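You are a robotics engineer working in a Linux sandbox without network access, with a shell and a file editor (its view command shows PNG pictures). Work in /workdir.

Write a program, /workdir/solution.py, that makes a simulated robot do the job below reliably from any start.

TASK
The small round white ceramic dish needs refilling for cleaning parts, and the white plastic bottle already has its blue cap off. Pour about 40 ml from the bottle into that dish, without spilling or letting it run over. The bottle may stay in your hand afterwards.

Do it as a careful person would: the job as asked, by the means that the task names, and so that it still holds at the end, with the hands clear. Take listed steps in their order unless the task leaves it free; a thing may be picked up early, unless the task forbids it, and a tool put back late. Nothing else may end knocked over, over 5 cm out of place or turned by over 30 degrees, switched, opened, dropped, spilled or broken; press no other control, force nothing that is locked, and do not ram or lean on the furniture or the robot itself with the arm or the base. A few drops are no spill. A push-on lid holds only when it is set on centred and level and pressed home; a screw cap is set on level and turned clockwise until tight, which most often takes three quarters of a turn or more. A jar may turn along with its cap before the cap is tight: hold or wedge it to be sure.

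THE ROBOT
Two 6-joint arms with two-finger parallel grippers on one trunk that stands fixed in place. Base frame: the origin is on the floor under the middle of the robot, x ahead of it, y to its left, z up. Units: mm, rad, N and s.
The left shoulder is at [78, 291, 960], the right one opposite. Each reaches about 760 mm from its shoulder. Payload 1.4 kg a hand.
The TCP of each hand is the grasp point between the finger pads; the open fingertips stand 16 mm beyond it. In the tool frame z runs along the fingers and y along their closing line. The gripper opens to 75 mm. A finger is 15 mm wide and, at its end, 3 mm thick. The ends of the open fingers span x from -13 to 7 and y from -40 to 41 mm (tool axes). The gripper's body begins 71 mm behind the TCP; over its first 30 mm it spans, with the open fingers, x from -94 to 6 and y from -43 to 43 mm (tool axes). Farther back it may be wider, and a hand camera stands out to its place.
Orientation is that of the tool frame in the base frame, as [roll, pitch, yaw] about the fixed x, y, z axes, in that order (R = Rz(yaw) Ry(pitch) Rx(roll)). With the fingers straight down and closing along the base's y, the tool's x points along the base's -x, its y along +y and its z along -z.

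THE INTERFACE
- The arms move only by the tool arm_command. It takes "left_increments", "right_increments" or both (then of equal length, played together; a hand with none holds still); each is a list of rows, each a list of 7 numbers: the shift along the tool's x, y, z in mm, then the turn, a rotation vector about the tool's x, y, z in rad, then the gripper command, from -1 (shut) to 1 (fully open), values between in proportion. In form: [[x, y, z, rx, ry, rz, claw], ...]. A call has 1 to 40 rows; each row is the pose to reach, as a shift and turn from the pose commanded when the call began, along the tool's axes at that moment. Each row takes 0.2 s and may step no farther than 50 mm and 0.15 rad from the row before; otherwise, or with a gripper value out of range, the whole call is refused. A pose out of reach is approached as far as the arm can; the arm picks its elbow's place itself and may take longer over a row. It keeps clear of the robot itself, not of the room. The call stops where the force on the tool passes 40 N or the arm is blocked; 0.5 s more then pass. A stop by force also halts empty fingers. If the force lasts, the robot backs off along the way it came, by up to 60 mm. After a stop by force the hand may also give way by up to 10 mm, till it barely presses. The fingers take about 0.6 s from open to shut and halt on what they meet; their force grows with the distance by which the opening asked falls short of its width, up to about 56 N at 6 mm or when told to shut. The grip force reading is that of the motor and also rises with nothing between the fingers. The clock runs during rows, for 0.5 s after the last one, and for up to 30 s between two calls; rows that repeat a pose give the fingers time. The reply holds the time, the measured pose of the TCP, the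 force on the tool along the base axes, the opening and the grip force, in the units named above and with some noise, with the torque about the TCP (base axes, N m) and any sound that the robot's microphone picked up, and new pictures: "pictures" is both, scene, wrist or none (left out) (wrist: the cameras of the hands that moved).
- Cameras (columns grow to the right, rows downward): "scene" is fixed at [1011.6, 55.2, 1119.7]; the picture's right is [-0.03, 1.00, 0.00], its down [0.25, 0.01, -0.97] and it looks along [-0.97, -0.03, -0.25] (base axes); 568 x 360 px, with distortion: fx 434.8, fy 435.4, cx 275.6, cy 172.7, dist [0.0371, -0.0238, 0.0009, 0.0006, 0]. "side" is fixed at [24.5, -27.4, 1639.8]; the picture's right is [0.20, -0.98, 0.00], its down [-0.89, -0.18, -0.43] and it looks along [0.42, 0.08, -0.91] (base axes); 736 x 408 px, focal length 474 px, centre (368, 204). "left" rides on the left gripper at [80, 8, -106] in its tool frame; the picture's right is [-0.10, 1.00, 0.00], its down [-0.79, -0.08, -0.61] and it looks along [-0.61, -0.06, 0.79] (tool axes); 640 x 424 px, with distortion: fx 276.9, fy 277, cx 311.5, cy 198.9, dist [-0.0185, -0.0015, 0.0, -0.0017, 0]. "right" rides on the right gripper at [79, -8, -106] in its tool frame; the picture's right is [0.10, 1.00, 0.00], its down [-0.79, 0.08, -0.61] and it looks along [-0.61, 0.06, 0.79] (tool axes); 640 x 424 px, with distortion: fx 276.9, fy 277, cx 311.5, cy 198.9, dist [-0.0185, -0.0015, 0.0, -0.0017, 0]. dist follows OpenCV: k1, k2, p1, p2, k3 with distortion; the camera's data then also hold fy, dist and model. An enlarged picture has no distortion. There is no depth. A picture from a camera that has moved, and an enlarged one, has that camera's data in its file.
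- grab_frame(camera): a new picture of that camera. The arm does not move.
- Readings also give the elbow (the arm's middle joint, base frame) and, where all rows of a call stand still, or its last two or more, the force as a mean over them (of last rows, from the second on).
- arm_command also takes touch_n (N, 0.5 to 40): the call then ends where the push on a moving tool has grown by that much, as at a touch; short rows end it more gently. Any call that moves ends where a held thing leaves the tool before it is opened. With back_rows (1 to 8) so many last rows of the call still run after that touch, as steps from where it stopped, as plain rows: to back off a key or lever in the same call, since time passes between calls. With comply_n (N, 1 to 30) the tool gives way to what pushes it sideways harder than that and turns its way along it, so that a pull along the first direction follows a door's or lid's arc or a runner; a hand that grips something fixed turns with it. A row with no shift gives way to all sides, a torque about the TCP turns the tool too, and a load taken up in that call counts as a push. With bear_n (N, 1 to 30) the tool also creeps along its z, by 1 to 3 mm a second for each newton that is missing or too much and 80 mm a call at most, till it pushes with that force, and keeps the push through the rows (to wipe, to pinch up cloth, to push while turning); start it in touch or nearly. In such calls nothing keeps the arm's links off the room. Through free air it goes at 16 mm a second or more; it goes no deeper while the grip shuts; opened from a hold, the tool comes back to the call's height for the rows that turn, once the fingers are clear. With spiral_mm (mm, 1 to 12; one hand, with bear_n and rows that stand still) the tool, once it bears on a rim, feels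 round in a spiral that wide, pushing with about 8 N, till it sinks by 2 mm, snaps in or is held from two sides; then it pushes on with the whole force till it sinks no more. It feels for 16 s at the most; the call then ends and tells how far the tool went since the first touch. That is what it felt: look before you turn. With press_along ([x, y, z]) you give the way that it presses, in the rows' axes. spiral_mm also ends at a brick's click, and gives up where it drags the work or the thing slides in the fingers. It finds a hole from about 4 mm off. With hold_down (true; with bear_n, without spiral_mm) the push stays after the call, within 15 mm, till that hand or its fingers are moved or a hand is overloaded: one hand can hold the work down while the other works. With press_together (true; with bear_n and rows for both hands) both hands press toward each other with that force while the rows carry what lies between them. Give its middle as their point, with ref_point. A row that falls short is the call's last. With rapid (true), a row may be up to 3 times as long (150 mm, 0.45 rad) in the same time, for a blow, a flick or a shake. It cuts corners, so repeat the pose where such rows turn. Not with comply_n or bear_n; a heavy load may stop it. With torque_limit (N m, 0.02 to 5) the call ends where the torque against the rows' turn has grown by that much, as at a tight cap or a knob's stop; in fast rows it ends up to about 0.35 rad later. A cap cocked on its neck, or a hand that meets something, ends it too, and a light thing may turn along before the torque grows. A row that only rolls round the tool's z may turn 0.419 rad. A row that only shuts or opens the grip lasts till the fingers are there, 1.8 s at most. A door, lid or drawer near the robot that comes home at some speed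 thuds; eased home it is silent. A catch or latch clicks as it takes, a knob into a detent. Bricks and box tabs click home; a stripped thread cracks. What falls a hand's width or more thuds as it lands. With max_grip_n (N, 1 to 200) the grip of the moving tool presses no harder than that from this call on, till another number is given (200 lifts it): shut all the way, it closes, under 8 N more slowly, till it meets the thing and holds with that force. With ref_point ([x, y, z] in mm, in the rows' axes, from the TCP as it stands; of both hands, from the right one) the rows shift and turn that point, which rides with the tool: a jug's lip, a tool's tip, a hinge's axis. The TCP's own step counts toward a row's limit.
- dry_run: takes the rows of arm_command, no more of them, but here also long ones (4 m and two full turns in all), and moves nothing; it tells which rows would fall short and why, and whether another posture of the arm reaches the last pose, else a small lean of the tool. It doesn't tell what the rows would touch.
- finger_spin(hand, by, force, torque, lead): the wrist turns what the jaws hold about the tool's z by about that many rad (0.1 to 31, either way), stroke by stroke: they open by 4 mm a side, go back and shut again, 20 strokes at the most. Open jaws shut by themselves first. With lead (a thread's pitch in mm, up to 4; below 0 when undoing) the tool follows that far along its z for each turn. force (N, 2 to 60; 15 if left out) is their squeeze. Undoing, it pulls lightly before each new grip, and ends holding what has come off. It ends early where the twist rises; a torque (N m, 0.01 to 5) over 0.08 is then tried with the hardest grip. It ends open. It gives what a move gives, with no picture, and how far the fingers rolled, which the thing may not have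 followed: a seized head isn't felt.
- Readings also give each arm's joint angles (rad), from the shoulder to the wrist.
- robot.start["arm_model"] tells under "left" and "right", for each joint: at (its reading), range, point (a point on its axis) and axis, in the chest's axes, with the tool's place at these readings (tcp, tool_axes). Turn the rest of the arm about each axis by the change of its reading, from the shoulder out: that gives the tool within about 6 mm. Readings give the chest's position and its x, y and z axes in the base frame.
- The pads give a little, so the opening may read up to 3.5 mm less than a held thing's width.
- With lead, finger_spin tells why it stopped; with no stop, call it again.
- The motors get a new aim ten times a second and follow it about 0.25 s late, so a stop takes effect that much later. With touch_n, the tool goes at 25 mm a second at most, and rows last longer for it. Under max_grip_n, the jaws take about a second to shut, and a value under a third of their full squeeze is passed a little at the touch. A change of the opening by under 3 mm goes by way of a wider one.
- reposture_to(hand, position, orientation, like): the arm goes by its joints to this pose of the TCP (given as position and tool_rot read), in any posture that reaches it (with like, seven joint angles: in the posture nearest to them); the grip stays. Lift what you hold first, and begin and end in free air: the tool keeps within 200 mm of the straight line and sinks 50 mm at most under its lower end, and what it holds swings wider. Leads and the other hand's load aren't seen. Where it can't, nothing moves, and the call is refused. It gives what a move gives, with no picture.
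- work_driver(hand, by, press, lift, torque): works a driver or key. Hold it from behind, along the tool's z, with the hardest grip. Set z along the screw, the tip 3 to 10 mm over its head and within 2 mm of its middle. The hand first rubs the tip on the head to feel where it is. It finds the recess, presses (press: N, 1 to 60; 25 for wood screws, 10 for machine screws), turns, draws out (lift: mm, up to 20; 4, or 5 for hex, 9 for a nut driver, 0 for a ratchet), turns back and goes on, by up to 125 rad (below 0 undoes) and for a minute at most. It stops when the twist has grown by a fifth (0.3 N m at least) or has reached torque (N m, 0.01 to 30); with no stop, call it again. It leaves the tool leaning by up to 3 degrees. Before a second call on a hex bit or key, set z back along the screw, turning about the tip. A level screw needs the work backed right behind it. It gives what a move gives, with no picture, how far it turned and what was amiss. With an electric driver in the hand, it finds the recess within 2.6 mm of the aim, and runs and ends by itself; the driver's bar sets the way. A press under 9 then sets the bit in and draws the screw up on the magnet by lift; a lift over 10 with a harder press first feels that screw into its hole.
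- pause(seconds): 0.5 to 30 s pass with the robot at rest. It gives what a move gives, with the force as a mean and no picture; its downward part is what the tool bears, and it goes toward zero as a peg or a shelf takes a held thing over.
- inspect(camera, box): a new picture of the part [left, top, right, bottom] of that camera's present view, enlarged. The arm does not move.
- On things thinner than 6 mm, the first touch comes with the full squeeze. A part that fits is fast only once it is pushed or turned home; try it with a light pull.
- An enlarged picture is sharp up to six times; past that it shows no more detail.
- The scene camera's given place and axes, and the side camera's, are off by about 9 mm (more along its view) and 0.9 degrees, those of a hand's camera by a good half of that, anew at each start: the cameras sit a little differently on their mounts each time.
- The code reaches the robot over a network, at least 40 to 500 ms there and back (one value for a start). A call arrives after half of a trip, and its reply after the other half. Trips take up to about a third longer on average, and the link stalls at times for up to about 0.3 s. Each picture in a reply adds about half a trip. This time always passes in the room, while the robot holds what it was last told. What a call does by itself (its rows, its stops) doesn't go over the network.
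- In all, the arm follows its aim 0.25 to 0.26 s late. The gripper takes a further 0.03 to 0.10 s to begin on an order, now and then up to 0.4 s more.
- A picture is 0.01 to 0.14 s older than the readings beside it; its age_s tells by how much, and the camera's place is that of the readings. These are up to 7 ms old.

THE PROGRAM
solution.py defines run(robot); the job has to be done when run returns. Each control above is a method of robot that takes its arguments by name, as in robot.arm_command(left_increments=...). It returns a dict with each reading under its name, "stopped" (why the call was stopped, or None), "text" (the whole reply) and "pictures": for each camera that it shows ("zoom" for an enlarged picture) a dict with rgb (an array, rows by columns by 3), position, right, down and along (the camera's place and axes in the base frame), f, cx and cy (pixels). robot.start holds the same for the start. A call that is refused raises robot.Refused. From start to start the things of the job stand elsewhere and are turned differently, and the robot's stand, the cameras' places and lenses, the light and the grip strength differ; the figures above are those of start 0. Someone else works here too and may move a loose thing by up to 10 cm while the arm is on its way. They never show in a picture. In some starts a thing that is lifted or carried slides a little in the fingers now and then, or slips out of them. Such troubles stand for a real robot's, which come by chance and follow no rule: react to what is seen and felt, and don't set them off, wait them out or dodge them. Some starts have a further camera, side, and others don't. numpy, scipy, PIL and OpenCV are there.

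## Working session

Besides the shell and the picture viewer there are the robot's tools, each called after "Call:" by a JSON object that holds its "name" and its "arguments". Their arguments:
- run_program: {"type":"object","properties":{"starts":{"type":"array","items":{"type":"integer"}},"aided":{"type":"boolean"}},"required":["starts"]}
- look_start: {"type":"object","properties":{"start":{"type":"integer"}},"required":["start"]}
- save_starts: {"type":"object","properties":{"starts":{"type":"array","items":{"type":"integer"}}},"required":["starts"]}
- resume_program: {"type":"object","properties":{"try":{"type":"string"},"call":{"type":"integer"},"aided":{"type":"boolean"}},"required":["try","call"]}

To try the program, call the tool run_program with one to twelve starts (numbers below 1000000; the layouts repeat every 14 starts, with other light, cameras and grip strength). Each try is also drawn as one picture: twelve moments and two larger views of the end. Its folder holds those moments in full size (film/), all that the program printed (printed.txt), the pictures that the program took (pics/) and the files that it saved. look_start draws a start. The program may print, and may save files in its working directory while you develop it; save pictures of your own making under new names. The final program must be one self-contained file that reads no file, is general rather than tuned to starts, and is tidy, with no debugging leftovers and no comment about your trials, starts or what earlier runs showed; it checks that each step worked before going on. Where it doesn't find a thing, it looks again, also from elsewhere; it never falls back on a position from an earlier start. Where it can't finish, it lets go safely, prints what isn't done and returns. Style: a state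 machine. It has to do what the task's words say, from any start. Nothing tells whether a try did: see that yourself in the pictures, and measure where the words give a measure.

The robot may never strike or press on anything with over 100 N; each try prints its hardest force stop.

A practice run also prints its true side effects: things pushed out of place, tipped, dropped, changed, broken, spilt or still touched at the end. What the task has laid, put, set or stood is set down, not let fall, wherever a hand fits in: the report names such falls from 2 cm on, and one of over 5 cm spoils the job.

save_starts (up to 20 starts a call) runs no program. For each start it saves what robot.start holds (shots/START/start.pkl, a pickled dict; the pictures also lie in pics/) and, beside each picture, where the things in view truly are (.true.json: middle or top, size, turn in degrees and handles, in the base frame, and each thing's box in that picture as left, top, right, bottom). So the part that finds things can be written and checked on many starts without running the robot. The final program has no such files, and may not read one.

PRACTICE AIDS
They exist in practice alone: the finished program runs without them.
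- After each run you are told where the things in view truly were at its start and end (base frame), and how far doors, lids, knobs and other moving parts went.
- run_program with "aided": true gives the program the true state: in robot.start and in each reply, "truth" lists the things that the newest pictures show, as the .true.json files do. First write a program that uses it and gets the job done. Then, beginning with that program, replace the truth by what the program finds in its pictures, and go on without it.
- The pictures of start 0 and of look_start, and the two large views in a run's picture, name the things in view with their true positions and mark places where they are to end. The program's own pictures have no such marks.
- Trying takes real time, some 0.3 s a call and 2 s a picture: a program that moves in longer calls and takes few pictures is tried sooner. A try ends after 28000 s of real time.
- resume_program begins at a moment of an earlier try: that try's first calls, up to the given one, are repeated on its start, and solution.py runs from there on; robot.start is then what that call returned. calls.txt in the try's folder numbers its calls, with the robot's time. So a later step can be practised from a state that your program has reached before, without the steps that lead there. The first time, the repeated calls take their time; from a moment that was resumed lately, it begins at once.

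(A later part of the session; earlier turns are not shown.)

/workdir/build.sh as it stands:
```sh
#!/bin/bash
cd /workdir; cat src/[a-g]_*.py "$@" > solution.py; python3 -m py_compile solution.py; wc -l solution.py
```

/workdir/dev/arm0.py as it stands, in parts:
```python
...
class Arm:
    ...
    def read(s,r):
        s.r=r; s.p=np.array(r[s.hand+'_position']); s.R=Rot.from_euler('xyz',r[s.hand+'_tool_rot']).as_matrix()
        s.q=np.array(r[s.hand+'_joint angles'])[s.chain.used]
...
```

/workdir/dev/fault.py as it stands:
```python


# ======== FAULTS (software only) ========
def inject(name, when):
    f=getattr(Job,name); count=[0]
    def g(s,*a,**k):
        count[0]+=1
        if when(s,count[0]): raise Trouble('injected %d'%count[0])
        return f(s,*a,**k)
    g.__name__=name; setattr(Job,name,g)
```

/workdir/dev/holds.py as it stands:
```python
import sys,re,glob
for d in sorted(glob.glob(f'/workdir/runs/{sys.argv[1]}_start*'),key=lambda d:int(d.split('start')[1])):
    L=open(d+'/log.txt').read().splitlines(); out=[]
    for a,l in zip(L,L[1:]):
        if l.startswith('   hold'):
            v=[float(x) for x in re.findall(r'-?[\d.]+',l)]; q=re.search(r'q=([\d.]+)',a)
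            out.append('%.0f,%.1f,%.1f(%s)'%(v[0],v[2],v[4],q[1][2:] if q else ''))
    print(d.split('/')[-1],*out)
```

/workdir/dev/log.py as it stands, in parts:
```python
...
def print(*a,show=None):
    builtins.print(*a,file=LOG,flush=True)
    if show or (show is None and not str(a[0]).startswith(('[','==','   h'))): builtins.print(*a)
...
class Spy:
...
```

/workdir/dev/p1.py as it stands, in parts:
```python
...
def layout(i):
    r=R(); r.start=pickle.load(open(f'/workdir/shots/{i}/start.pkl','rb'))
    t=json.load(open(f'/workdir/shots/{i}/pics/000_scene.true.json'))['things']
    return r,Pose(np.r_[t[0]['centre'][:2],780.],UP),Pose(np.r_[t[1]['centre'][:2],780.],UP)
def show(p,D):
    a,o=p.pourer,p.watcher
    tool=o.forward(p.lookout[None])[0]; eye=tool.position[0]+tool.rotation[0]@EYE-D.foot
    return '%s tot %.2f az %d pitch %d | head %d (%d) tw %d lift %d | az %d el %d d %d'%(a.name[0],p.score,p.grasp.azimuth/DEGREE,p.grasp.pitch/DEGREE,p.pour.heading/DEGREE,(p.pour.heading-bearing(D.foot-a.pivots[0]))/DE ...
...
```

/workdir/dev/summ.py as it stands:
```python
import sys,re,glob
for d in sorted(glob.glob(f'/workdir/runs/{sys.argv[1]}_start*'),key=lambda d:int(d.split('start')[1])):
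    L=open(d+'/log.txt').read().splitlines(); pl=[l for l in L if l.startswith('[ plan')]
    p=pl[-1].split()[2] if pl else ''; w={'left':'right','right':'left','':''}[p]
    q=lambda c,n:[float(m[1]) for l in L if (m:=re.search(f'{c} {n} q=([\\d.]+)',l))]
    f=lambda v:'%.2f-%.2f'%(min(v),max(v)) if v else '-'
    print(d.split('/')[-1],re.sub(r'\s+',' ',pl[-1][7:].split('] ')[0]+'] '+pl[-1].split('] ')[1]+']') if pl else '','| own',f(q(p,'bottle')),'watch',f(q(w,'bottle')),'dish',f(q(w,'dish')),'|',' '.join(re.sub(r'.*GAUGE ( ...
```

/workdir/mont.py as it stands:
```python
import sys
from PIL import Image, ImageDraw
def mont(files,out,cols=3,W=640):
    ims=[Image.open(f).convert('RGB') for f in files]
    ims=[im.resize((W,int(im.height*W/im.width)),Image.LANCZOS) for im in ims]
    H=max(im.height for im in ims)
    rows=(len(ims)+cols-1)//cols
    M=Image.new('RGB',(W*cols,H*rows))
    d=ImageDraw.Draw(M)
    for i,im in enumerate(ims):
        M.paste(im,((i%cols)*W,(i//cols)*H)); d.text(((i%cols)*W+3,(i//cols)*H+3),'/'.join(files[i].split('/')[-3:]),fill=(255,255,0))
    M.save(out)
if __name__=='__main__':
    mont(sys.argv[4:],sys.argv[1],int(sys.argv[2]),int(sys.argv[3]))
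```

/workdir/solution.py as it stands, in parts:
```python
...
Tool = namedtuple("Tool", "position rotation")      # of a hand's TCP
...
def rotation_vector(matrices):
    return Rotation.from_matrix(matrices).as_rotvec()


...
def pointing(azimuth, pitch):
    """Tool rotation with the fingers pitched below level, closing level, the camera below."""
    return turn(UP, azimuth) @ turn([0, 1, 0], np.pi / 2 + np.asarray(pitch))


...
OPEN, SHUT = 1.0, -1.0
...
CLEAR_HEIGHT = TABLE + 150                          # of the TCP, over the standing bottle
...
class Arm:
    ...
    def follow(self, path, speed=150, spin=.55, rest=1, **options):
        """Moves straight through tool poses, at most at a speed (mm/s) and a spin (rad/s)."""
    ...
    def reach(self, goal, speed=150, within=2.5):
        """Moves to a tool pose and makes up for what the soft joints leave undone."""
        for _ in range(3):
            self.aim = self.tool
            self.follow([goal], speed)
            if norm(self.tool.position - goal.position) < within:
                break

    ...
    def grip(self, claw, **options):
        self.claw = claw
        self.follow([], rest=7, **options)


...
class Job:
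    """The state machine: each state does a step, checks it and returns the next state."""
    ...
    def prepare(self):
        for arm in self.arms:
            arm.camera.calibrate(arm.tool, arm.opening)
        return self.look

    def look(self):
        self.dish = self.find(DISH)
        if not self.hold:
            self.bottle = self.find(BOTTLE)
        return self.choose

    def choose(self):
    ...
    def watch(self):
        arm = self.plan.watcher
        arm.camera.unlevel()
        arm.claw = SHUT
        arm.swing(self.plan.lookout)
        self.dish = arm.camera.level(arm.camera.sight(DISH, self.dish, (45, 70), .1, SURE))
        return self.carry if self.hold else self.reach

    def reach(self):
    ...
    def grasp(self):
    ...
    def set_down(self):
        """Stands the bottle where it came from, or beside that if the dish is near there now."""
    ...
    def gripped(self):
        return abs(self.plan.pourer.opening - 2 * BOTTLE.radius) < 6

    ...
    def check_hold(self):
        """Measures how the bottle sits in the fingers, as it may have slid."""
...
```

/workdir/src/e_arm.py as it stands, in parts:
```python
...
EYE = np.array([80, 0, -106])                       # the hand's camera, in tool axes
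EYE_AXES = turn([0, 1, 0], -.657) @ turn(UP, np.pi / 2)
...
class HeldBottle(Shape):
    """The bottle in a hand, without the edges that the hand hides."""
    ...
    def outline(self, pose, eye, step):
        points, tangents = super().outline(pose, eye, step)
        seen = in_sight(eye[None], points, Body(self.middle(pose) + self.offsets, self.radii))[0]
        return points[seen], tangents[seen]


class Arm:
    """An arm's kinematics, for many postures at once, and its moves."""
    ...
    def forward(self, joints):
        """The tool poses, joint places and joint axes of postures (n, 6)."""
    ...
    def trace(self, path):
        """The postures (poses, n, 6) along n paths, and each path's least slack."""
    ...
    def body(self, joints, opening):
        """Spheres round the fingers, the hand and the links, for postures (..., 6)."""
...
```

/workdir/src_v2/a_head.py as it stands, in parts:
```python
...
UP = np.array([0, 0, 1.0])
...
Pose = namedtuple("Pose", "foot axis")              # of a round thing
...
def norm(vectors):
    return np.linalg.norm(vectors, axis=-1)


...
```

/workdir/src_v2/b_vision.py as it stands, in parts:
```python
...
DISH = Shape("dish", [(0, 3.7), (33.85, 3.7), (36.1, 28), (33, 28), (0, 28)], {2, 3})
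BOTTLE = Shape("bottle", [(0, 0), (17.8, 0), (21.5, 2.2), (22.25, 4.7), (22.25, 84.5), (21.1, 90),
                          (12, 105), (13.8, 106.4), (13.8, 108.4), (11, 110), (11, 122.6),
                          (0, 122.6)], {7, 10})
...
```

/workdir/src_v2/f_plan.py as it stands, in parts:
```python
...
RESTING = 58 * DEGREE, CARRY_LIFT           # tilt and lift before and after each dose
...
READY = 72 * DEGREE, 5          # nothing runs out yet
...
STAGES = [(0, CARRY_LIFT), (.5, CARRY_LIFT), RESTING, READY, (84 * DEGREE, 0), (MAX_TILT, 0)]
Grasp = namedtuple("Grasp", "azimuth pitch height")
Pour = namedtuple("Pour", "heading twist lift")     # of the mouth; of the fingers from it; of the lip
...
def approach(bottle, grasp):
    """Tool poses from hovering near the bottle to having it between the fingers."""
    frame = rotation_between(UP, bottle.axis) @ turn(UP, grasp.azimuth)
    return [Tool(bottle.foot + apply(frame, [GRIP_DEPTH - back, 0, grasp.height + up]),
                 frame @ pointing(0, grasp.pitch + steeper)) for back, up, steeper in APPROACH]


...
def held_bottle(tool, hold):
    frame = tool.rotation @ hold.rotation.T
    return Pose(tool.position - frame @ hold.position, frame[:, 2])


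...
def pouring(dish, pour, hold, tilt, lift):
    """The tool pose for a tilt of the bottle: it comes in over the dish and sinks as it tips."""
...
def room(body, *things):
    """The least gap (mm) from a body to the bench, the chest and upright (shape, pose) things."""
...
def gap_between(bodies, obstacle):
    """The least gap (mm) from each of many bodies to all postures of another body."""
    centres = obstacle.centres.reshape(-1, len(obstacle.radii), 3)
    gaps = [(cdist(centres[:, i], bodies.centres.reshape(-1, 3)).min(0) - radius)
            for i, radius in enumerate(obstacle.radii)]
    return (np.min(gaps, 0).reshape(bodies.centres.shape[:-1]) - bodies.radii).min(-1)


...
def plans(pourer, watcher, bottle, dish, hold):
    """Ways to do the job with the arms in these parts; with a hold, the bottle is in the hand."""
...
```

```bash
cd /workdir; head -75 runs/023_start32/log.txt | cut -c1-170; sed -n '22,32p;50,60p' runs/023_start32/calls.txt | tr '\n' ';'; ls runs/023_start32/film; ls -d runs/*start32 runs/*start4; python3 dev/holds.py 023
```

```text
[ mount left [ 2.1  2.8 -1.5]
[ mount right [ 3.6 -2.4  3.3]
== look [2 0s]
[4 0s] scene dish q=0.95 mid [461.2 -71.8 805.1] d [ 8.7 -6.8 11.1] tilt 0.6 dax 0.6 | [461, -67, 794] 0
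[6 0s] scene bottle q=0.84 mid [475.5  51.3 853.8] d [ 15.5 -16.2  12.5] tilt 0.1 dax 0.1 | [475, 56, 841] 0
== choose [6 0s]
[ plan left -1.08 grasp [-30.9  30. ] pour [ 17.2 -50. ] 11.5 [ 0.1  0.4  1.6  0.6  0.8 -1.7]
[ plan right -1.88 grasp [40.2 30. ] pour [104.7 -20. ] 3.2 [ 0.3  0.7  1.1  0.6  0.7 -1.4]
== watch [6 0s]
[9 49s] left dish q=0.96 mid [474.1 -67.8 790. ] d [13.  4. -4.] tilt 3.9 dax 3.9 | [461, -67, 794] 0
== reach [9 49s]
[12 55s] right bottle q=0.88 mid [470.8  56.5 832.9] d [-4.8  5.4 -8.4] tilt 4.3 dax 4.3 | [475, 56, 841] 0
[16 60s] right bottle q=0.69 mid [476.7  57.7 834.3] d [6.  1.1 1.4] tilt 5.6 dax 2.0 | [475, 56, 841] 0
[20 64s] right bottle q=0.72 mid [478.6  55.4 835.6] d [ 1.8 -2.2  1.3] tilt 4.0 dax 1.9 | [475, 56, 841] 0
== grasp [22 68s]
[23 68s] right bottle q=0.73 mid [479.7  54.7 836.8] d [ 1.2 -0.7  1.3] tilt 3.2 dax 1.0 | [475, 56, 841] 0
== check_hold [25 76s]
Trouble in step grasp: the bottle has slipped.
== recover [25 76s]
== withdraw [25 76s]
== look [29 91s]
[31 91s] scene dish q=0.94 mid [461.2 -71.8 805.1] d [ 8.7 -6.8 11.1] tilt 0.6 dax 0.6 | [461, -67, 794] 0
[33 91s] scene bottle q=0.84 mid [480.   56.4 853. ] d [ 12.5 -13.6  11.7] tilt 0.4 dax 0.4 | [480, 61, 841] 0
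== choose [33 91s]
[ plan left -1.08 grasp [-30.1  30. ] pour [ 17.2 -50. ] 11.5 [ 0.1  0.4  1.6  0.6  0.8 -1.7]
== watch [33 91s]
[36 121s] right dish q=0.95 mid [453.6 -63.7 796.6] d [-7.4  8.   2.6] tilt 2.7 dax 2.7 | [461, -67, 794] 0
== reach [36 121s]
[39 127s] left bottle q=0.83 mid [484.3  52.8 849. ] d [ 4.1 -3.3  7.7] tilt 1.6 dax 1.6 | [480, 61, 841] 0
[43 132s] left bottle q=0.69 mid [482.1  55.1 850.8] d [-2.2  2.3  1.8] tilt 1.9 dax 0.8 | [480, 61, 841] 0
[48 138s] left bottle q=0.61 mid [482.9  56.7 850.4] d [ 0.8  1.6 -0.4] tilt 2.4 dax 0.7 | [480, 61, 841] 0
== grasp [50 142s]
[51 142s] left bottle q=0.70 mid [482.2  56.4 850. ] d [-0.7 -0.3 -0.3] tilt 2.2 dax 0.6 | [480, 61, 841] 0
Trouble in step grasp: the left arm stopped: stopped in row 5 (left hand): the held thing left the tool; the commanded pose is now the measured one.
== recover [53 148s]
== withdraw [53 148s]
== look [57 165s]
[59 165s] scene dish q=0.96 mid [461.2 -71.8 805.1] d [ 8.7 -6.8 11.1] tilt 0.6 dax 0.6 | [461, -67, 794] 0
[61 165s] scene bottle q=0.88 mid [473.5  58.  853.3] d [ 18.5 -19.5  12. ] tilt 0.3 dax 0.3 | [474, 62, 841] 0
== choose [61 165s]
[ plan left -1.08 grasp [-30.4  30. ] pour [ 17.2 -50. ] 11.5 [ 0.1  0.4  1.6  0.6  0.8 -1.7]
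== watch [61 165s]
[64 199s] right dish q=0.94 mid [453.7 -64.1 796.6] d [-7.4  7.6  2.6] tilt 2.7 dax 2.7 | [461, -67, 794] 0
== reach [64 199s]
[67 205s] left bottle q=0.84 mid [477.5  54.5 848.8] d [ 3.9 -3.1  7.5] tilt 1.6 dax 1.6 | [474, 62, 841] 0
[72 211s] left bottle q=0.72 mid [475.6  57.1 850.8] d [-1.9  2.6  2. ] tilt 2.0 dax 0.9 | [474, 62, 841] 0
[76 216s] left bottle q=0.58 mid [476.2  58.  850.3] d [ 0.6  0.9 -0.5] tilt 2.3 dax 0.4 | [474, 62, 841] 0
== grasp [78 220s]
[79 220s] left bottle q=0.67 mid [475.2  57.8 849.8] d [-1.  -0.2 -0.5] tilt 2.1 dax 0.3 | [474, 62, 841] 0
== check_hold [82 227s]
[83 227s] left bottle q=0.61 mid [474.   60.1 896.8] d [0.1 1.4 0. ] tilt 1.8 dax 0.5 | [472, 64, 888] 1
   hold [ 4.2  0.8 68.7] [ 0.1 29.4  0. ] 42.4
== carry [83 227s]
[85 227s] right dish q=0.93 mid [462.2 -68.4 793.9] d [-0.5  0.3 -0.1] tilt 0.1 dax 0.1 | [461, -67, 794] 0
[89 233s] right dish q=0.96 mid [462.2 -68.4 793.9] d [ 0. -0.  0.] tilt 0.0 dax 0.0 | [461, -67, 794] 0
== align [89 233s]
== check_hold [90 239s]
[91 239s] left bottle q=0.63 mid [409.3 -87.  891.1] d [-1.   1.1 -0.1] tilt 55.9 dax 2.0 | [409, -81, 888] 59
   hold [ 5.7  0.1 69.1] [ 0.4 31.4  0.1] 42.4
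[93 239s] right dish q=0.96 mid [462.3 -68.3 794. ] d [0.1 0.1 0. ] tilt 0.0 dax 0.0 | [461, -67, 794] 0
[94 239s] right bottle q=0.82 mid [411.8 -82.9 888.7] d [5.  1.3 7.5] tilt 59.3 dax 2.4 | [410, -81, 888] 59
== check_hold [95 244s]
[96 244s] left bottle q=0.68 mid [410.7 -88.7 862.9] d [ 0.1 -0.1  0.2] tilt 62.0 dax 0.3 | [411, -82, 860] 65
   hold [ 5.7  0.1 69.1] [ 0.4 31.4  0.1] 42.4
[98 244s] right dish q=0.93 mid [462.3 -68.3 794.1] d [-0.  -0.1  0.1] tilt 0.0 dax 0.0 | [461, -67, 794] 0
[99 244s] right bottle q=0.87 mid [413.7 -84.3 861.5] d [0.6 0.1 1.2] tilt 65.2 dax 0.4 | [411, -82, 860] 65
== check_hold [100 248s]
[101 248s] left bottle q=0.73 mid [408.6 -89.1 846.9] d [ 0.1 -0.   0.4] tilt 68.0 dax 0.1 | [410, -82, 845] 71
   hold [ 5.7  0.1 69.1] [ 0.4 31.4  0.1] 42.4
[103 248s] right dish q=0.93 mid [462.4 -68.3 794.1] d [0.1 0.  0. ] tilt 0.0 dax 0.0 | [461, -67, 794] 0
[104 248s] right bottle q=0.89 mid [412.4 -84.8 846.2] d [ 1.  -0.   1.5] tilt 71.6 dax 0.4 | [410, -82, 845] 71
== pour [104 248s]
[ DOSE asked 87.1 read 87.1 [-0.2 -1.   0.1] mis [ 3.2  4.3 -1.7] [-1.2  3.3  0.4] mid [409.9 -85.5 851.6]
== gauge [107 261s]
[110 265s] right dish q=0.93 mid [462.3 -68.2 794.2] d [-0.1  0.1  0.1] tilt 0.0 dax 0.0 | [461, -67, 794] 0
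22 68.4 s arm_command;23 68.7 s grab_frame;24 72.7 s arm_command;25 75.6 s arm_command;26 78.2 s arm_command;27 80.0 s arm_command;28 85.0 s arm_command;29 90.8 s arm_command;30 91.1 s grab_frame;31 92.3 s inspect;32 93.3 s grab_frame;50 141.7 s arm_command;51 142.0 s grab_frame;52 146.1 s arm_command;53 148.5 s arm_command;54 151.1 s arm_command;55 152.7 s arm_command;56 158.1 s arm_command;57 165.2 s arm_command;58 165.5 s grab_frame;59 166.5 s inspect;60 167.5 s grab_frame;00_0s.png
01_8s.png
02_55s.png
03_67s.png
04_85s.png
05_91s.png
06_128s.png
07_146s.png
08_168s.png
09_210s.png
10_258s.png
11_290s.png
runs/003_start4
runs/004_start4
runs/005_start4
runs/006_start4
runs/007_start4
runs/008_start4
runs/011_start4
runs/012_start4
runs/013_start4
runs/014_start4
runs/019_start32
runs/023_start32
023_start22 2,69.3,31.0(58) 4,67.7,28.2(69) 4,67.7,28.2(68) 4,67.7,28.2(69) 4,67.7,28.2(70)
023_start24 7,70.6,35.2(60) 7,70.6,35.2(61) 7,70.6,35.2(64) 7,70.6,35.2(66) 7,70.6,35.2(67) 6,70.2,34.1(66) 6,70.2,34.1(67)
023_start25 4,74.5,33.7(67) 4,74.5,33.7(66) 4,78.5,35.1(64) 4,78.5,35.1(68) 4,78.5,35.1(68) 4,78.5,35.1(67)
023_start27 6,71.9,31.7(62) 7,73.0,33.3(73) 7,73.0,33.3(72) 7,73.0,33.3(75) 7,73.0,33.3(76)
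023_start28 5,68.0,33.4(51) 6,67.7,31.9(54) 6,67.7,31.9(55) 6,67.7,31.9(57) 6,67.7,31.9(58)
023_start30 4,71.3,32.8(63) 4,71.3,32.8(62) 4,71.3,32.8(61) 6,71.9,32.9(62) 6,71.9,32.9(59)
023_start32 4,68.7,29.4(61) 6,69.1,31.4(63) 6,69.1,31.4(68) 6,69.1,31.4(73) 6,69.1,31.4(72)
023_start35 6,70.7,33.8(62) 6,70.7,33.8(72) 6,70.7,33.8(68) 6,70.7,33.8(72) 6,70.7,33.8(71)
```

```bash
cd /workdir; grep -rn "max_grip\|GRIP_FORCE" --include=*.py . | grep -v "^./src\|solution.py" | head; cat > dev/f4.py <<'EOF'
def run(robot):
    global SPY, GRIP_FORCE
    SPY=Spy(robot); s=Job(SPY)
    s.prepare(); s.look(); s.choose(); s.watch()
    arm=s.plan.pourer; out=[]
    for n in range(10):
        GRIP_FORCE=(200,30)[n%2]
        try:
            s.reach(); s.grasp()
            r=SPY.r.pause(seconds=.5)
            h0=s.hold
            arm.follow([Tool(arm.aim.position+[-30,0,0],arm.aim.rotation),arm.aim],100,rest=10)
            s.check_hold()
            f=lambda h:'%.0f/%.0f'%(h.position[2],np.degrees(rotation_vector(h.rotation@pointing(0,0).T))[1])
            out.append(f"{GRIP_FORCE}: ok F={r[arm.name+'_gripper_force']} w={arm.opening} {f(h0)}>{f(s.hold)}")
            s.set_down()
        except Trouble as t:
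            out.append(f'{GRIP_FORCE}: {str(t)[:60]} w={arm.opening}')
            if s.hold and s.gripped(): s.set_down()
        s.hold=None; arm.grip(OPEN)
        position,rotation=arm.aim=arm.tool
        with suppress(Trouble): arm.follow([Tool(np.append((position-30*rotation[:,2])[:2],CLEAR_HEIGHT+15),rotation)],100)
    print('\n'.join(out))
EOF
./build.sh dev/log.py dev/fault.py dev/f4.py
```

```text
./dev/t1.py:17:    r=L.line(L.cp,R,hold=6,max_grip_n=30,pictures='both'); print(r['truth'][0])
1154 solution.py
```

Call:
{"name": "run_program", "arguments": {"starts": [38,32,43], "aided": true}}

```text
start 38: the program ran to its end; ended at 369 s after 261 calls; force stops 0; side effects: none; picture: runs/024_start38/film.png
truly, at the start (base frame, mm): alcohol bottle middle [512.0, 82.0, 841.0], turned 130.0 degrees; cleaning dish middle [483.0, -110.0, 794.0], turned 115.0 degrees; alcohol bottle cap middle [450.0, 170.0, 787.0], turned 90.0 degrees
truly, at the end (base frame, mm): alcohol bottle middle [546.0, 51.0, 841.0], turned 131.0 degrees; cleaning dish middle [483.0, -110.0, 794.0], turned 115.0 degrees; capacitor middle [671.0, -201.0, 790.0], turned -170.0 degrees; alcohol bottle cap middle [450.0, 170.0, 787.0], turned 90.0 degrees; spare battery connector middle [713.0, -203.0, 784.0], turned 131.0 degrees; battery lead middle [726.0, -261.0, 790.0]; battery lead middle [734.0, -261.0, 790.0]; orange left-turning propeller middle [676.0, 50.0, 783.0], turned -171.0 degrees; purple battery plug middle [739.0, -201.0, 784.0], turned 96.0 degrees; orange right-turning propeller middle [661.0, -92.0, 783.0], turned -134.0 degrees; purple flight battery middle [720.0, -345.0, 795.0], turned -92.0 degrees; purple standoff middle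 [755.0, -204.0, 783.0], turned 90.0 degrees; charger start key middle [820.0, -365.0, 828.0], slid to -0.0 (shut 0.0, open 2.0); green left-turning propeller middle [765.0, -41.0, 783.0], turned 152.0 degrees; battery checker middle [845.0, -268.0, 793.0], turned 90.0 degrees; battery charger plug middle [652.0, -510.0, 828.0], turned 90.0 degrees
truly, parts that move: charger start key slides from 0 (shut) to 2 (open) mm: -0 at the start, -0 to -0 on the way, -0 at the end
200: ok F=48.6 w=41.8 70/30>70/30
30: ok F=30.9 w=42.1 69/30>69/30
200: ok F=50.5 w=42.0 70/29>70/29
30: ok F=30.1 w=42.1 70/30>70/30
200: the bottle has slipped w=20.7
30: the bottle has slipped w=20.4
200: ok F=50.0 w=41.8 72/32>72/32
30: ok F=30.8 w=42.2 68/30>68/30
200: ok F=50.8 w=41.7 70/31>72/33
30: the bottle has slipped w=21.6

start 32: the program ran to its end; ended at 421 s after 256 calls; force stops 0; side effects: none; picture: runs/024_start32/film.png
truly, at the start (base frame, mm): alcohol bottle middle [475.0, 56.0, 841.0], turned 21.0 degrees; cleaning dish middle [461.0, -67.0, 794.0], turned 8.0 degrees; alcohol bottle cap middle [400.0, 120.0, 787.0], turned 90.0 degrees; orange right-turning propeller middle [611.0, -142.0, 783.0], turned -134.0 degrees; orange left-turning propeller middle [626.0, 0.0, 783.0], turned -171.0 degrees
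truly, at the end (base frame, mm): alcohol bottle middle [473.0, 56.0, 841.0], turned 15.0 degrees; cleaning dish middle [461.0, -67.0, 794.0], turned 8.0 degrees; alcohol bottle cap middle [400.0, 120.0, 787.0], turned 90.0 degrees; orange right-turning propeller middle [611.0, -142.0, 783.0], turned -134.0 degrees; capacitor middle [621.0, -251.0, 790.0], turned -170.0 degrees; orange left-turning propeller middle [626.0, 0.0, 783.0], turned -171.0 degrees; spare battery connector middle [663.0, -253.0, 784.0], turned 131.0 degrees; purple battery plug middle [689.0, -251.0, 784.0], turned 96.0 degrees; battery lead middle [676.0, -311.0, 790.0]; purple standoff middle [705.0, -254.0, 783.0], turned 90.0 degrees; battery lead middle [684.0, -311.0, 790.0]; green left-turning propeller middle [715.0, -91.0, 783.0], turned 152.0 degrees; purple flight battery middle [670.0, -395.0, 795.0], turned -92.0 degrees; green right-turning propeller middle [797.0, -187.0, 783.0], turned 115.0 degrees; arm switch middle [824.0, -79.0, 854.0], turned to -16.0 degrees (shut -16.0, open 16.0); white parts tray middle [776.0, 124.0, 797.0], turned 92.0 degrees
truly, parts that move: transmitter model wheel turns from 0 (shut) to 360 (open) degrees: -0 at the start, -0 to -0 on the way, -0 at the end; arm switch turns from -16 (shut) to 16 (open) degrees: -16 at the start, -16 to -16 on the way, -16 at the end; beeper switch turns from -16 (shut) to 16 (open) degrees: -16 at the start, -16 to -16 on the way, -16 at the end
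200: the bottle has slipped w=19.5
30: ok F=26.8 w=42.6 69/29>69/29
200: the bottle has slipped w=20.6
30: ok F=28.0 w=42.5 70/29>70/29
200: the bottle has slipped w=18.9
30: ok F=29.2 w=42.2 69/29>69/29
200: the bottle has slid in the fingers w=41.2
30: ok F=28.8 w=42.0 69/29>69/29
200: ok F=56.8 w=41.7 68/30>68/30
30: ok F=27.3 w=41.8 73/31>73/31

start 43: the program ran to its end; ended at 393 s after 284 calls; force stops 0; side effects: none; picture: runs/024_start43/film.png
truly, at the start (base frame, mm): alcohol bottle middle [500.0, 27.0, 841.0], turned 103.0 degrees; cleaning dish middle [408.0, -65.0, 794.0], turned 172.0 degrees; alcohol bottle cap middle [400.0, 170.0, 787.0], turned 90.0 degrees; capacitor middle [621.0, -201.0, 790.0], turned -170.0 degrees; orange right-turning propeller middle [611.0, -92.0, 783.0], turned -134.0 degrees; spare battery connector middle [663.0, -203.0, 784.0], turned 131.0 degrees; orange left-turning propeller middle [626.0, 50.0, 783.0], turned -171.0 degrees
truly, at the end (base frame, mm): alcohol bottle middle [511.0, -2.0, 841.0], turned 100.0 degrees; cleaning dish middle [408.0, -65.0, 794.0], turned 172.0 degrees; orange left-turning propeller middle [626.0, 50.0, 783.0], turned -171.0 degrees; orange right-turning propeller middle [611.0, -92.0, 783.0], turned -134.0 degrees; alcohol bottle cap middle [400.0, 170.0, 787.0], turned 90.0 degrees; capacitor middle [621.0, -201.0, 790.0], turned -170.0 degrees; spare battery connector middle [663.0, -203.0, 784.0], turned 131.0 degrees; green left-turning propeller middle [715.0, -42.0, 783.0], turned 152.0 degrees; battery lead middle [676.0, -261.0, 790.0]; battery lead middle [683.0, -261.0, 790.0]; purple flight battery middle [670.0, -345.0, 795.0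], turned -92.0 degrees; arm switch middle [824.0, -30.0, 854.0], turned to -16.0 degrees (shut -16.0, open 16.0); beeper switch middle [818.0, 86.0, 854.0], turned to -16.0 degrees (shut -16.0, open 16.0); transmitter model wheel middle [828.0, 28.0, 847.0], turned to -0.0 degrees (shut 0.0, open 360.0); white parts tray middle [776.0, 174.0, 797.0], turned 92.0 degrees; battery charger plug middle [602.0, -510.0, 828.0], turned 90.0 degrees
truly, parts that move: charger start key slides from 0 (shut) to 2 (open) mm: -0 at the start, -0 to -0 on the way, -0 at the end; arm switch turns from -16 (shut) to 16 (open) degrees: -16 at the start, -16 to -16 on the way, -16 at the end; charger mode switch turns from -18 (shut) to 18 (open) degrees: -18 at the start, -18 to -18 on the way, -18 at the end; charge current dial turns from 0 (shut) to 120 (open) degrees: 0 at the start, 0 to 0 on the way, 0 at the end; beeper switch turns from -16 (shut) to 16 (open) degrees: -16 at the start, -16 to -16 on the way, -16 at the end; transmitter model wheel turns from 0 (shut) to 360 (open) degrees: -0 at the start, -0 to -0 on the way, -0 at the end
200: ok F=53.6 w=41.7 70/30>70/30
30: ok F=25.7 w=42.2 69/31>69/31
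200: ok F=54.4 w=41.9 70/29>70/29
30: ok F=26.4 w=42.2 69/30>69/30
200: ok F=53.7 w=41.7 70/31>70/31
30: ok F=26.4 w=42.2 70/30>70/30
200: ok F=54.2 w=41.7 72/29>72/29
30: ok F=26.6 w=42.1 69/30>69/30
200: ok F=54.0 w=41.7 69/31>69/31
30: ok F=26.7 w=41.9 68/31>68/31
```

```bash
cd /workdir; python3 dev/summ.py 023 | cut -c1-230; for s in 24 25; do grep -B7 -A1 "Trouble" runs/023_start$s/log.txt | cut -c1-150; done; f=""; for s in 24 25; do for n in $(grep -B2 Trouble runs/023_start$s/log.txt | grep -o '^\[[0-9]*' | tr -d '['); do f="$f runs/023_start$s/o$(printf %03d $n).jpg"; done; done; python3 mont.py pics/m.png 2 640 $f
```

```text
023_start22 left -1.27 grasp [-50.9 30. ] pour [-148.9 60. ] | own 0.58-0.89 watch 0.81-0.87 dish 0.92-0.99 | 24.9(0.103)@87.1 40.6(0.104)@90.2 read 87.2 90.5
023_start24 right -2.00 grasp None pour [-36.6 30. ] 11.9 [ 0.4 0.7 1.1 0.9 1.1 -0.7]] | own 0.60-0.89 watch 0.19-0.92 dish 0.70-0.96 | 25.8(0.076)@87.1 34.3(0.074)@90.0 40.3(0.074)@91.2 read 86.9 89.8 90.9
023_start25 right -1.32 grasp None pour [-54.1 30. ] 9.0 [ 0.4 0.7 1.1 0.7 0.9 -1.3]] | own 0.64-0.90 watch 0.54-0.91 dish 0.70-0.85 | 23.6(0.071)@87.1 39.4(0.072)@90.2 read 86.6 89.6
023_start27 right -1.67 grasp [45.4 30. ] pour [-28.7 20. ] | own 0.62-0.88 watch 0.79-0.99 dish 0.85-0.94 | 29.3(0.078)@87.1 40.3(0.076)@89.3 read 86.8 88.9
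023_start28 right -1.25 grasp [71.1 30. ] pour [-21.6 50. ] | own 0.44-0.84 watch 0.73-0.78 dish 0.76-0.86 | 23.3(0.054)@87.1 41.9(0.048)@90.2 read 86.7 90.3
023_start30 right -1.63 grasp [41.5 30. ] pour [118.8 -50. ] | own 0.59-0.87 watch 0.83-0.88 dish 0.67-0.97 | 27.1(0.068)@87.1 40.9(0.064)@89.7 read 87.5 89.8
023_start32 left -1.08 grasp [-30.4 30. ] pour [ 17.2 -50. ] | own 0.58-0.84 watch 0.69-0.89 dish 0.88-0.96 | 27.4(0.086)@87.1 37.5(0.082)@89.7 read 87.1 89.3
023_start35 right -1.50 grasp [48.1 30. ] pour [122. -30.] | own 0.62-0.87 watch 0.85-0.94 dish 0.89-0.94 | 23.9(0.091)@87.1 39.7(0.086)@90.2 read 86.7 89.8
== align [30 69s]
== check_hold [31 74s]
[32 74s] right bottle q=0.61 mid [ 474.8 -169.1  899.2] d [-0.1  0.3 -0.4] tilt 55.3 dax 0.1 | [477, -170, 902] 60
   hold [ 6.8  0.2 70.6] [ 1.7 35.2  0.5] 42.6
[34 74s] left dish q=0.87 mid [ 478.6 -118.5  793.6] d [-0.  -0.3 -0.3] tilt 0.0 dax 0.0 | [483, -110, 794] 0
[35 74s] left bottle q=0.49 mid [ 490.2 -194.8  892.7] d [ 18.  -20.1  11.4] tilt 60.1 dax 5.0 | [477, -170, 902] 60
[36 74s] left bottle q=0.19 mid [ 478.7 -133.4  846. ] d [  6.5  41.3 -35.2] tilt 62.3 dax 5.9 | [477, -170, 902] 60
Trouble in step align: the left camera doesn't show the bottle where it should be.
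== recover [36 74s]
== align [33 74s]
== check_hold [34 79s]
[35 79s] right bottle q=0.66 mid [ 463.7 -198.7  894.1] d [-0.1 -0.2 -0.2] tilt 56.5 dax 0.1 | [462, -205, 892] 57
   hold [ 4.1 -0.3 74.5] [-0.1 33.7 -0. ] 41.9
[37 79s] left dish q=0.82 mid [ 470.2 -143.1  794.2] d [ 0. -0.  0.] tilt 0.0 dax 0.0 | [477, -130, 794] 0
[38 79s] left bottle q=0.56 mid [ 461.5 -225.4  887.3] d [ -0.3 -26.    5.8] tilt 57.1 dax 1.3 | [462, -205, 892] 57
[39 79s] left bottle q=0.54 mid [ 461.4 -225.3  887.2] d [ -0.3 -25.9   5.7] tilt 57.1 dax 1.3 | [462, -205, 892] 57
Trouble in step align: the left camera doesn't show the bottle where it should be.
== recover [39 79s]
```

View /workdir/pics/m.png

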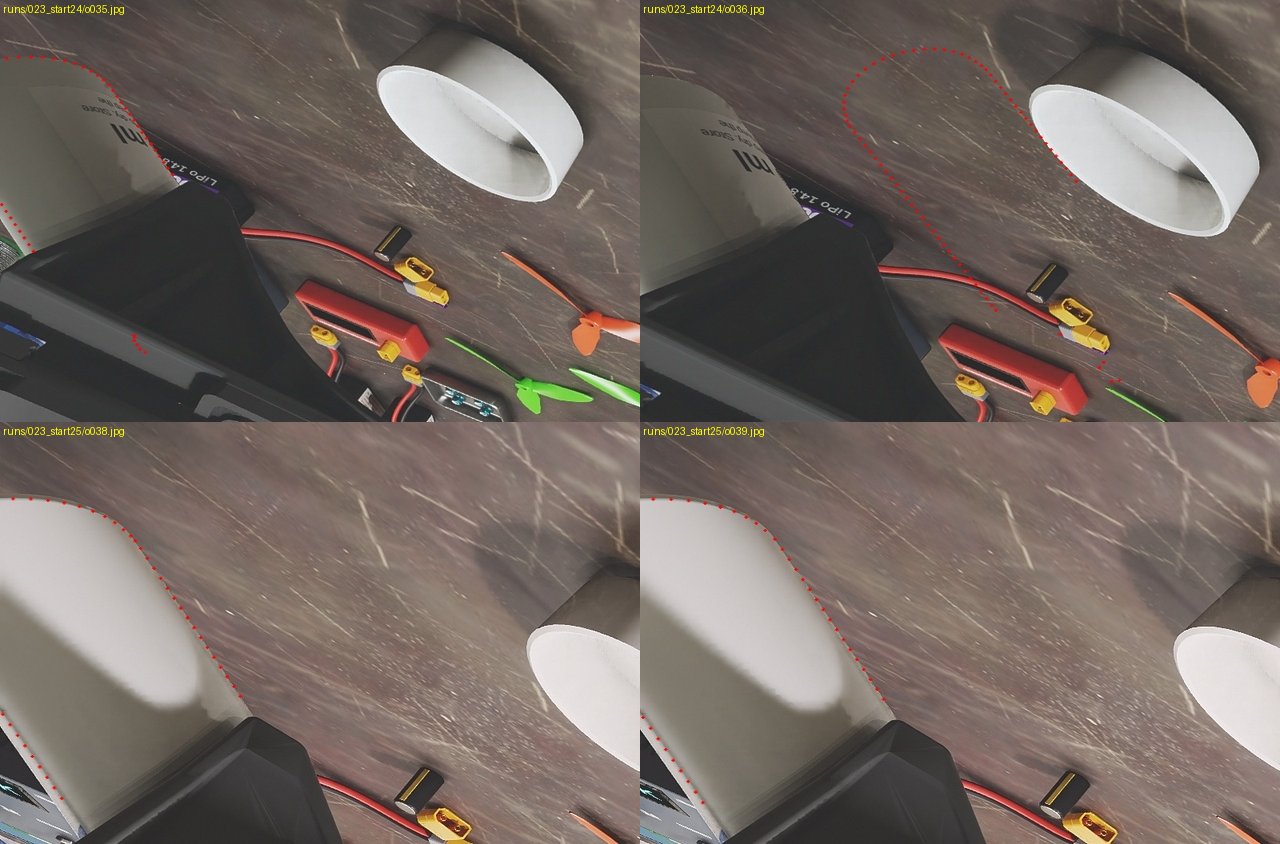

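```bash
cd /workdir; cat dev/p1.py | head -40; python3 - <<'EOF'
exec(open('/workdir/dev/p1.py').read().split("if __name__")[0])
for i in range(14):
    r,B,D=layout(i); print(i,B.foot[:2],D.foot[:2],round(norm(B.foot-D.foot)))
EOF
```

```text
import pickle,json,time,sys,glob
exec(''.join(open(f).read() for f in sorted(glob.glob('/workdir/src/[a-f]_*.py'))))
np.set_printoptions(suppress=True,precision=2,linewidth=220)
class R: pass
def layout(i):
    r=R(); r.start=pickle.load(open(f'/workdir/shots/{i}/start.pkl','rb'))
    t=json.load(open(f'/workdir/shots/{i}/pics/000_scene.true.json'))['things']
    return r,Pose(np.r_[t[0]['centre'][:2],780.],UP),Pose(np.r_[t[1]['centre'][:2],780.],UP)
def show(p,D):
    a,o=p.pourer,p.watcher
    tool=o.forward(p.lookout[None])[0]; eye=tool.position[0]+tool.rotation[0]@EYE-D.foot
    return '%s tot %.2f az %d pitch %d | head %d (%d) tw %d lift %d | az %d el %d d %d'%(a.name[0],p.score,p.grasp.azimuth/DEGREE,p.grasp.pitch/DEGREE,p.pour.heading/DEGREE,(p.pour.heading-bearing(D.foot-a.pivots[0]))/DEGREE,p.pour.twist/DEGREE,p.pour.lift,(bearing(eye)-p.pour.heading)/DEGREE,np.arcsin(unit(eye-UP*35)[2])/DEGREE,norm(eye))+str(p.lookout)
if __name__=='__main__':
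  for i in range(14):
    r,B,D=layout(i); arms=[Arm(r,'left'),Arm(r,'right')]
    for a,o in (arms,arms[::-1]):
        t=time.time(); P=list(plans(a,o,B,D,None))
        print(i,show(max(P,key=lambda p:p.score),D) if P else None,'%.1f'%(time.time()-t))
0 [325.  30.] [492.  45.] 168
1 [500.  27.] [408. -65.] 130
2 [477.  68.] [504. -58.] 129
3 [473. 233.] [431.  92.] 147
4 [475.  56.] [461. -67.] 124
5 [318. 108.] [ 429. -127.] 260
6 [692. -28.] [605.  30.] 105
7 [395.  59.] [460. -60.] 136
8 [363. -67.] [ 372. -213.] 146
9 [437. -72.] [ 420. -224.] 153
10 [512.  82.] [ 483. -110.] 194
11 [474.   8.] [ 477. -130.] 138
12 [444. -17.] [ 457. -147.] 131
13 [429.  76.] [ 421. -194.] 270
```

```bash
cd /workdir; cat > dev/p3.py <<'EOF'
exec(open('/workdir/dev/p1.py').read().split("if __name__")[0])
from multiprocessing import Pool
def one(i):
    rng=np.random.default_rng(i); r,_,_=layout(i%20)
    while 1:
        b=rng.uniform([300,-150],[620,250]); d=rng.uniform([340,-260],[620,150])
        if 95<norm(b-d)<290: break
    B,D=Pose(np.r_[b,780],UP),Pose(np.r_[d,780],UP)
    arms=[Arm(r,'left'),Arm(r,'right')]
    P=[p for a in (arms,arms[::-1]) for p in plans(*a,B,D,None)]
    if not P: return f'{i} {b.round()} {d.round()} None'
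    p=max(P,key=lambda p:p.score); a,o=p.pourer,p.watcher
    tool=o.forward(p.lookout[None])[0]; eye=tool.position[0]+tool.rotation[0]@EYE; axes=tool.rotation[0]@EYE_AXES
    q,s=a.trace([pouring(D,Pour(*[np.array([v]) for v in p.pour]),p.hold,*st) for st in STAGES])
    g=Grasp(np.array([p.grasp.azimuth]),*p.grasp[1:]); qg,sg=a.trace(approach(B,g))
    out=[]
    for st in (RESTING,READY):
        t=pouring(D,p.pour,p.hold,*st); bo=held_bottle(t,p.hold)
        pts=HeldBottle(t,bo).outline(bo,eye,2)[0]; al=len(BOTTLE.outline(bo,eye,2)[0]); x,y,z=((pts-eye)@axes).T
        m=np.minimum.reduce([1.12*z-np.abs(x),y+.72*z,np.abs(x)-.2*z-y])
        out.append('%.2f/%d'%(len(pts)/al,m.min()))
    gap=gap_between(o.body(p.lookout[None],0),a.body(np.vstack([q[:,0],qg[:,0]]),75))[0]
    return f'{i} {b.round()} {d.round()} '+show(p,D).split('[')[0]+' | vis/margin '+' '.join(out)+' slack %.2f %.2f gap %d room %d'%(sg[0],s[0],gap,room(a.body(qg,75),(DISH,D)).min())
with Pool(2) as P: print('\n'.join(P.map(one,range(40))))
EOF
time OMP_NUM_THREADS=1 python3 dev/p3.py
```

```text
0 [504. -42.] [ 351. -253.] l tot -1.30 az -37 pitch 29 | head -152 (-90) tw 59 lift 14 | az 82 el 34 d 291 | vis/margin 0.87/-10 0.87/12 slack 0.90 0.35 gap 47 room 11
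1 [464. 230.] [380. 129.] l tot -1.13 az 10 pitch 29 | head 31 (59) tw -20 lift 3 | az -96 el 38 d 432 | vis/margin 0.63/21 0.47/92 slack 0.39 0.56 gap 110 room 11
2 [384. -31.] [ 568. -222.] r tot -2.22 az 59 pitch 29 | head 98 (90) tw -29 lift 6 | az -14 el 26 d 380 | vis/margin 0.70/28 0.62/92 slack 0.43 0.38 gap 68 room 11
3 [327. -55.] [564. -21.] r tot -1.55 az 72 pitch 29 | head 118 (90) tw -59 lift 14 | az -54 el 30 d 292 | vis/margin 0.84/-2 0.86/68 slack 0.37 0.52 gap 56 room 11
4 [602.  55.] [ 613. -227.] r tot -6.40 az 33 pitch 23 | head -82 (-90) tw 40 lift 9 | az 189 el 29 d 455 | vis/margin 0.81/75 0.87/48 slack 0.77 0.48 gap 3 room 2
5 [317.   3.] [ 454. -241.] r tot -1.69 az 79 pitch 23 | head -36 (-45) tw 29 lift 6 | az 112 el 26 d 380 | vis/margin 0.76/38 0.75/69 slack 0.39 0.34 gap 86 room 2
6 [472. -13.] [ 443. -106.] l tot -1.21 az -37 pitch 29 | head 13 (59) tw -59 lift 14 | az -88 el 36 d 331 | vis/margin 0.89/26 0.82/27 slack 0.71 0.38 gap 71 room 11
7 [396. 199.] [341.  77.] l tot -1.11 az -56 pitch 29 | head 21 (59) tw -20 lift 3 | az -97 el 38 d 372 | vis/margin 0.64/50 0.47/38 slack 0.49 0.56 gap 66 room 11
8 [405. 245.] [429.  63.] l tot -1.12 az 30 pitch 29 | head 27 (59) tw -40 lift 9 | az -90 el 39 d 359 | vis/margin 0.76/48 0.70/29 slack 0.48 0.64 gap 69 room 11
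9 [578. -35.] [509.  59.] r tot -1.39 az 27 pitch 29 | head 128 (90) tw -59 lift 14 | az -59 el 30 d 292 | vis/margin 0.86/-2 0.86/67 slack 1.00 0.52 gap 58 room 11
10 [606. -67.] [ 572. -199.] r tot -2.17 az 23 pitch 29 | head -78 (-90) tw 29 lift 6 | az 213 el 27 d 456 | vis/margin 0.77/30 0.91/19 slack 1.01 0.32 gap 56 room 11
11 [603.  99.] [443. -50.] l tot -0.85 az -20 pitch 29 | head 17 (59) tw -40 lift 9 | az -92 el 36 d 346 | vis/margin 0.77/15 0.71/65 slack 0.99 0.28 gap 70 room 11
12 [412. -58.] [ 528. -213.] r tot -2.06 az 44 pitch 29 | head -49 (-59) tw 20 lift 3 | az 131 el 26 d 380 | vis/margin 0.49/57 0.50/64 slack 0.38 0.23 gap 53 room 11
13 [591. 244.] [420.  74.] l tot -1.24 az -6 pitch 29 | head 27 (59) tw -20 lift 3 | az -89 el 39 d 359 | vis/margin 0.66/50 0.47/31 slack 0.78 0.43 gap 60 room 11
14 [566.  -6.] [537.  93.] r tot -1.46 az 30 pitch 29 | head 129 (89) tw -59 lift 14 | az -55 el 30 d 292 | vis/margin 0.84/-2 0.86/68 slack 1.02 0.41 gap 57 room 11
15 [446. 240.] [559.  86.] r tot -1.74 az 54 pitch 29 | head 127 (90) tw -59 lift 14 | az -49 el 34 d 355 | vis/margin 0.84/56 0.84/114 slack 0.46 0.31 gap 97 room 11
16 [481.  22.] [ 366. -117.] l tot -1.15 az -33 pitch 29 | head 6 (59) tw -40 lift 9 | az -97 el 38 d 347 | vis/margin 0.73/51 0.70/34 slack 0.66 0.30 gap 76 room 11
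17 [ 536. -144.] [411. -12.] r tot -0.96 az 18 pitch 29 | head -20 (-59) tw 40 lift 9 | az 87 el 35 d 332 | vis/margin 0.81/33 0.71/52 slack 0.64 0.64 gap 63 room 11
18 [610.  76.] [520. -23.] l tot -1.43 az -22 pitch 29 | head -140 (-105) tw 59 lift 14 | az 61 el 29 d 291 | vis/margin 0.86/-13 0.87/15 slack 1.01 0.34 gap 58 room 11
19 [399. 137.] [559. -39.] r tot -1.33 az 52 pitch 29 | head 132 (105) tw -59 lift 14 | az -69 el 30 d 292 | vis/margin 0.87/-2 0.87/49 slack 0.87 0.34 gap 62 room 11
20 [ 431. -121.] [368. 144.] r tot -0.92 az 45 pitch 29 | head 145 (90) tw -50 lift 11 | az -82 el 31 d 326 | vis/margin 0.88/8 0.82/28 slack 0.40 0.57 gap 82 room 11
21 [607. 120.] [395.  16.] l tot -0.99 az -18 pitch 29 | head 19 (59) tw -20 lift 3 | az -98 el 38 d 347 | vis/margin 0.65/50 0.47/33 slack 0.97 0.38 gap 56 room 11
22 [447. 245.] [578.  83.] r tot -1.78 az 54 pitch 23 | head 126 (89) tw -59 lift 11 | az -51 el 30 d 292 | vis/margin 0.84/-2 0.88/67 slack 0.59 0.36 gap 60 room 2
23 [529.  38.] [ 456. -117.] l tot -1.27 az -29 pitch 29 | head -136 (-90) tw 50 lift 11 | az 51 el 29 d 291 | vis/margin 0.85/-11 0.84/21 slack 0.80 0.54 gap 51 room 11
24 [406.  12.] [501. -52.] l tot -1.41 az -39 pitch 29 | head -143 (-105) tw 59 lift 14 | az 63 el 29 d 291 | vis/margin 0.86/-13 0.87/14 slack 0.44 0.34 gap 58 room 11
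25 [339. -60.] [555. 116.] l tot -1.43 az -52 pitch 29 | head -125 (-105) tw 50 lift 11 | az 49 el 27 d 327 | vis/margin 0.85/37 0.84/104 slack 0.46 0.32 gap 95 room 11
26 [457. -56.] [359.  32.] r tot -0.71 az 31 pitch 29 | head -26 (-75) tw 40 lift 9 | az 88 el 32 d 337 | vis/margin 0.80/31 0.73/49 slack 0.50 0.69 gap 76 room 11
27 [523. -24.] [ 374. -127.] l tot -1.06 az -35 pitch 29 | head -158 (-105) tw 50 lift 11 | az 86 el 37 d 375 | vis/margin 0.82/24 0.77/44 slack 0.93 0.30 gap 101 room 11
28 [470. 164.] [432.  75.] l tot -1.03 az -28 pitch 29 | head 28 (59) tw -40 lift 9 | az -91 el 39 d 359 | vis/margin 0.75/47 0.70/28 slack 0.40 0.64 gap 68 room 11
29 [316.  53.] [ 485. -151.] r tot -1.52 az 64 pitch 29 | head -40 (-59) tw 40 lift 9 | az 98 el 35 d 330 | vis/margin 0.77/10 0.72/76 slack 0.41 0.64 gap 49 room 11
30 [589.   6.] [474.  55.] r tot -1.16 az 30 pitch 29 | head -19 (-59) tw 50 lift 11 | az 86 el 30 d 292 | vis/margin 0.89/0 0.82/27 slack 0.88 0.28 gap 47 room 11
31 [ 517. -134.] [ 354. -188.] r tot -1.04 az 39 pitch 29 | head -24 (-45) tw 10 lift 0 | az 93 el 32 d 391 | vis/margin 0.57/18 0.44/67 slack 0.67 0.36 gap 82 room 11
32 [351.  79.] [ 446. -128.] l tot -1.32 az -67 pitch 29 | head -137 (-90) tw 50 lift 11 | az 52 el 29 d 291 | vis/margin 0.85/-11 0.85/20 slack 0.38 0.54 gap 51 room 11
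33 [442.  77.] [ 594. -156.] r tot -2.35 az 44 pitch 29 | head 105 (90) tw -40 lift 9 | az -15 el 26 d 380 | vis/margin 0.70/28 0.67/92 slack 0.80 0.44 gap 83 room 11
34 [301. 199.] [408.   7.] r tot -0.96 az 64 pitch 29 | head -18 (-59) tw 40 lift 9 | az 86 el 35 d 332 | vis/margin 0.81/33 0.71/53 slack 0.87 0.64 gap 63 room 11
35 [408.  33.] [602. 128.] l tot -2.27 az -37 pitch 29 | head -122 (-105) tw 59 lift 14 | az 29 el 31 d 321 | vis/margin 0.72/47 0.80/42 slack 0.40 0.32 gap 56 room 11
36 [358.   9.] [590. -95.] r tot -1.79 az 56 pitch 29 | head 126 (105) tw -59 lift 14 | az -46 el 28 d 287 | vis/margin 0.78/-1 0.82/68 slack 0.39 0.31 gap 55 room 11
37 [525. 115.] [359.  28.] l tot -0.61 az -21 pitch 29 | head 2 (45) tw -29 lift 6 | az -89 el 30 d 336 | vis/margin 0.75/19 0.70/56 slack 0.64 0.31 gap 74 room 11
38 [455. -50.] [542.   0.] r tot -1.32 az 32 pitch 29 | head 136 (105) tw -59 lift 14 | az -71 el 30 d 292 | vis/margin 0.87/-1 0.88/46 slack 0.51 0.32 gap 62 room 11
39 [461.  66.] [ 378. -134.] l tot -0.93 az -30 pitch 29 | head 6 (59) tw -50 lift 11 | az -87 el 36 d 346 | vis/margin 0.85/14 0.77/57 slack 0.50 0.33 gap 77 room 11
real	6m24.078s
user	2m34.283s
sys	8m44.151s
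```

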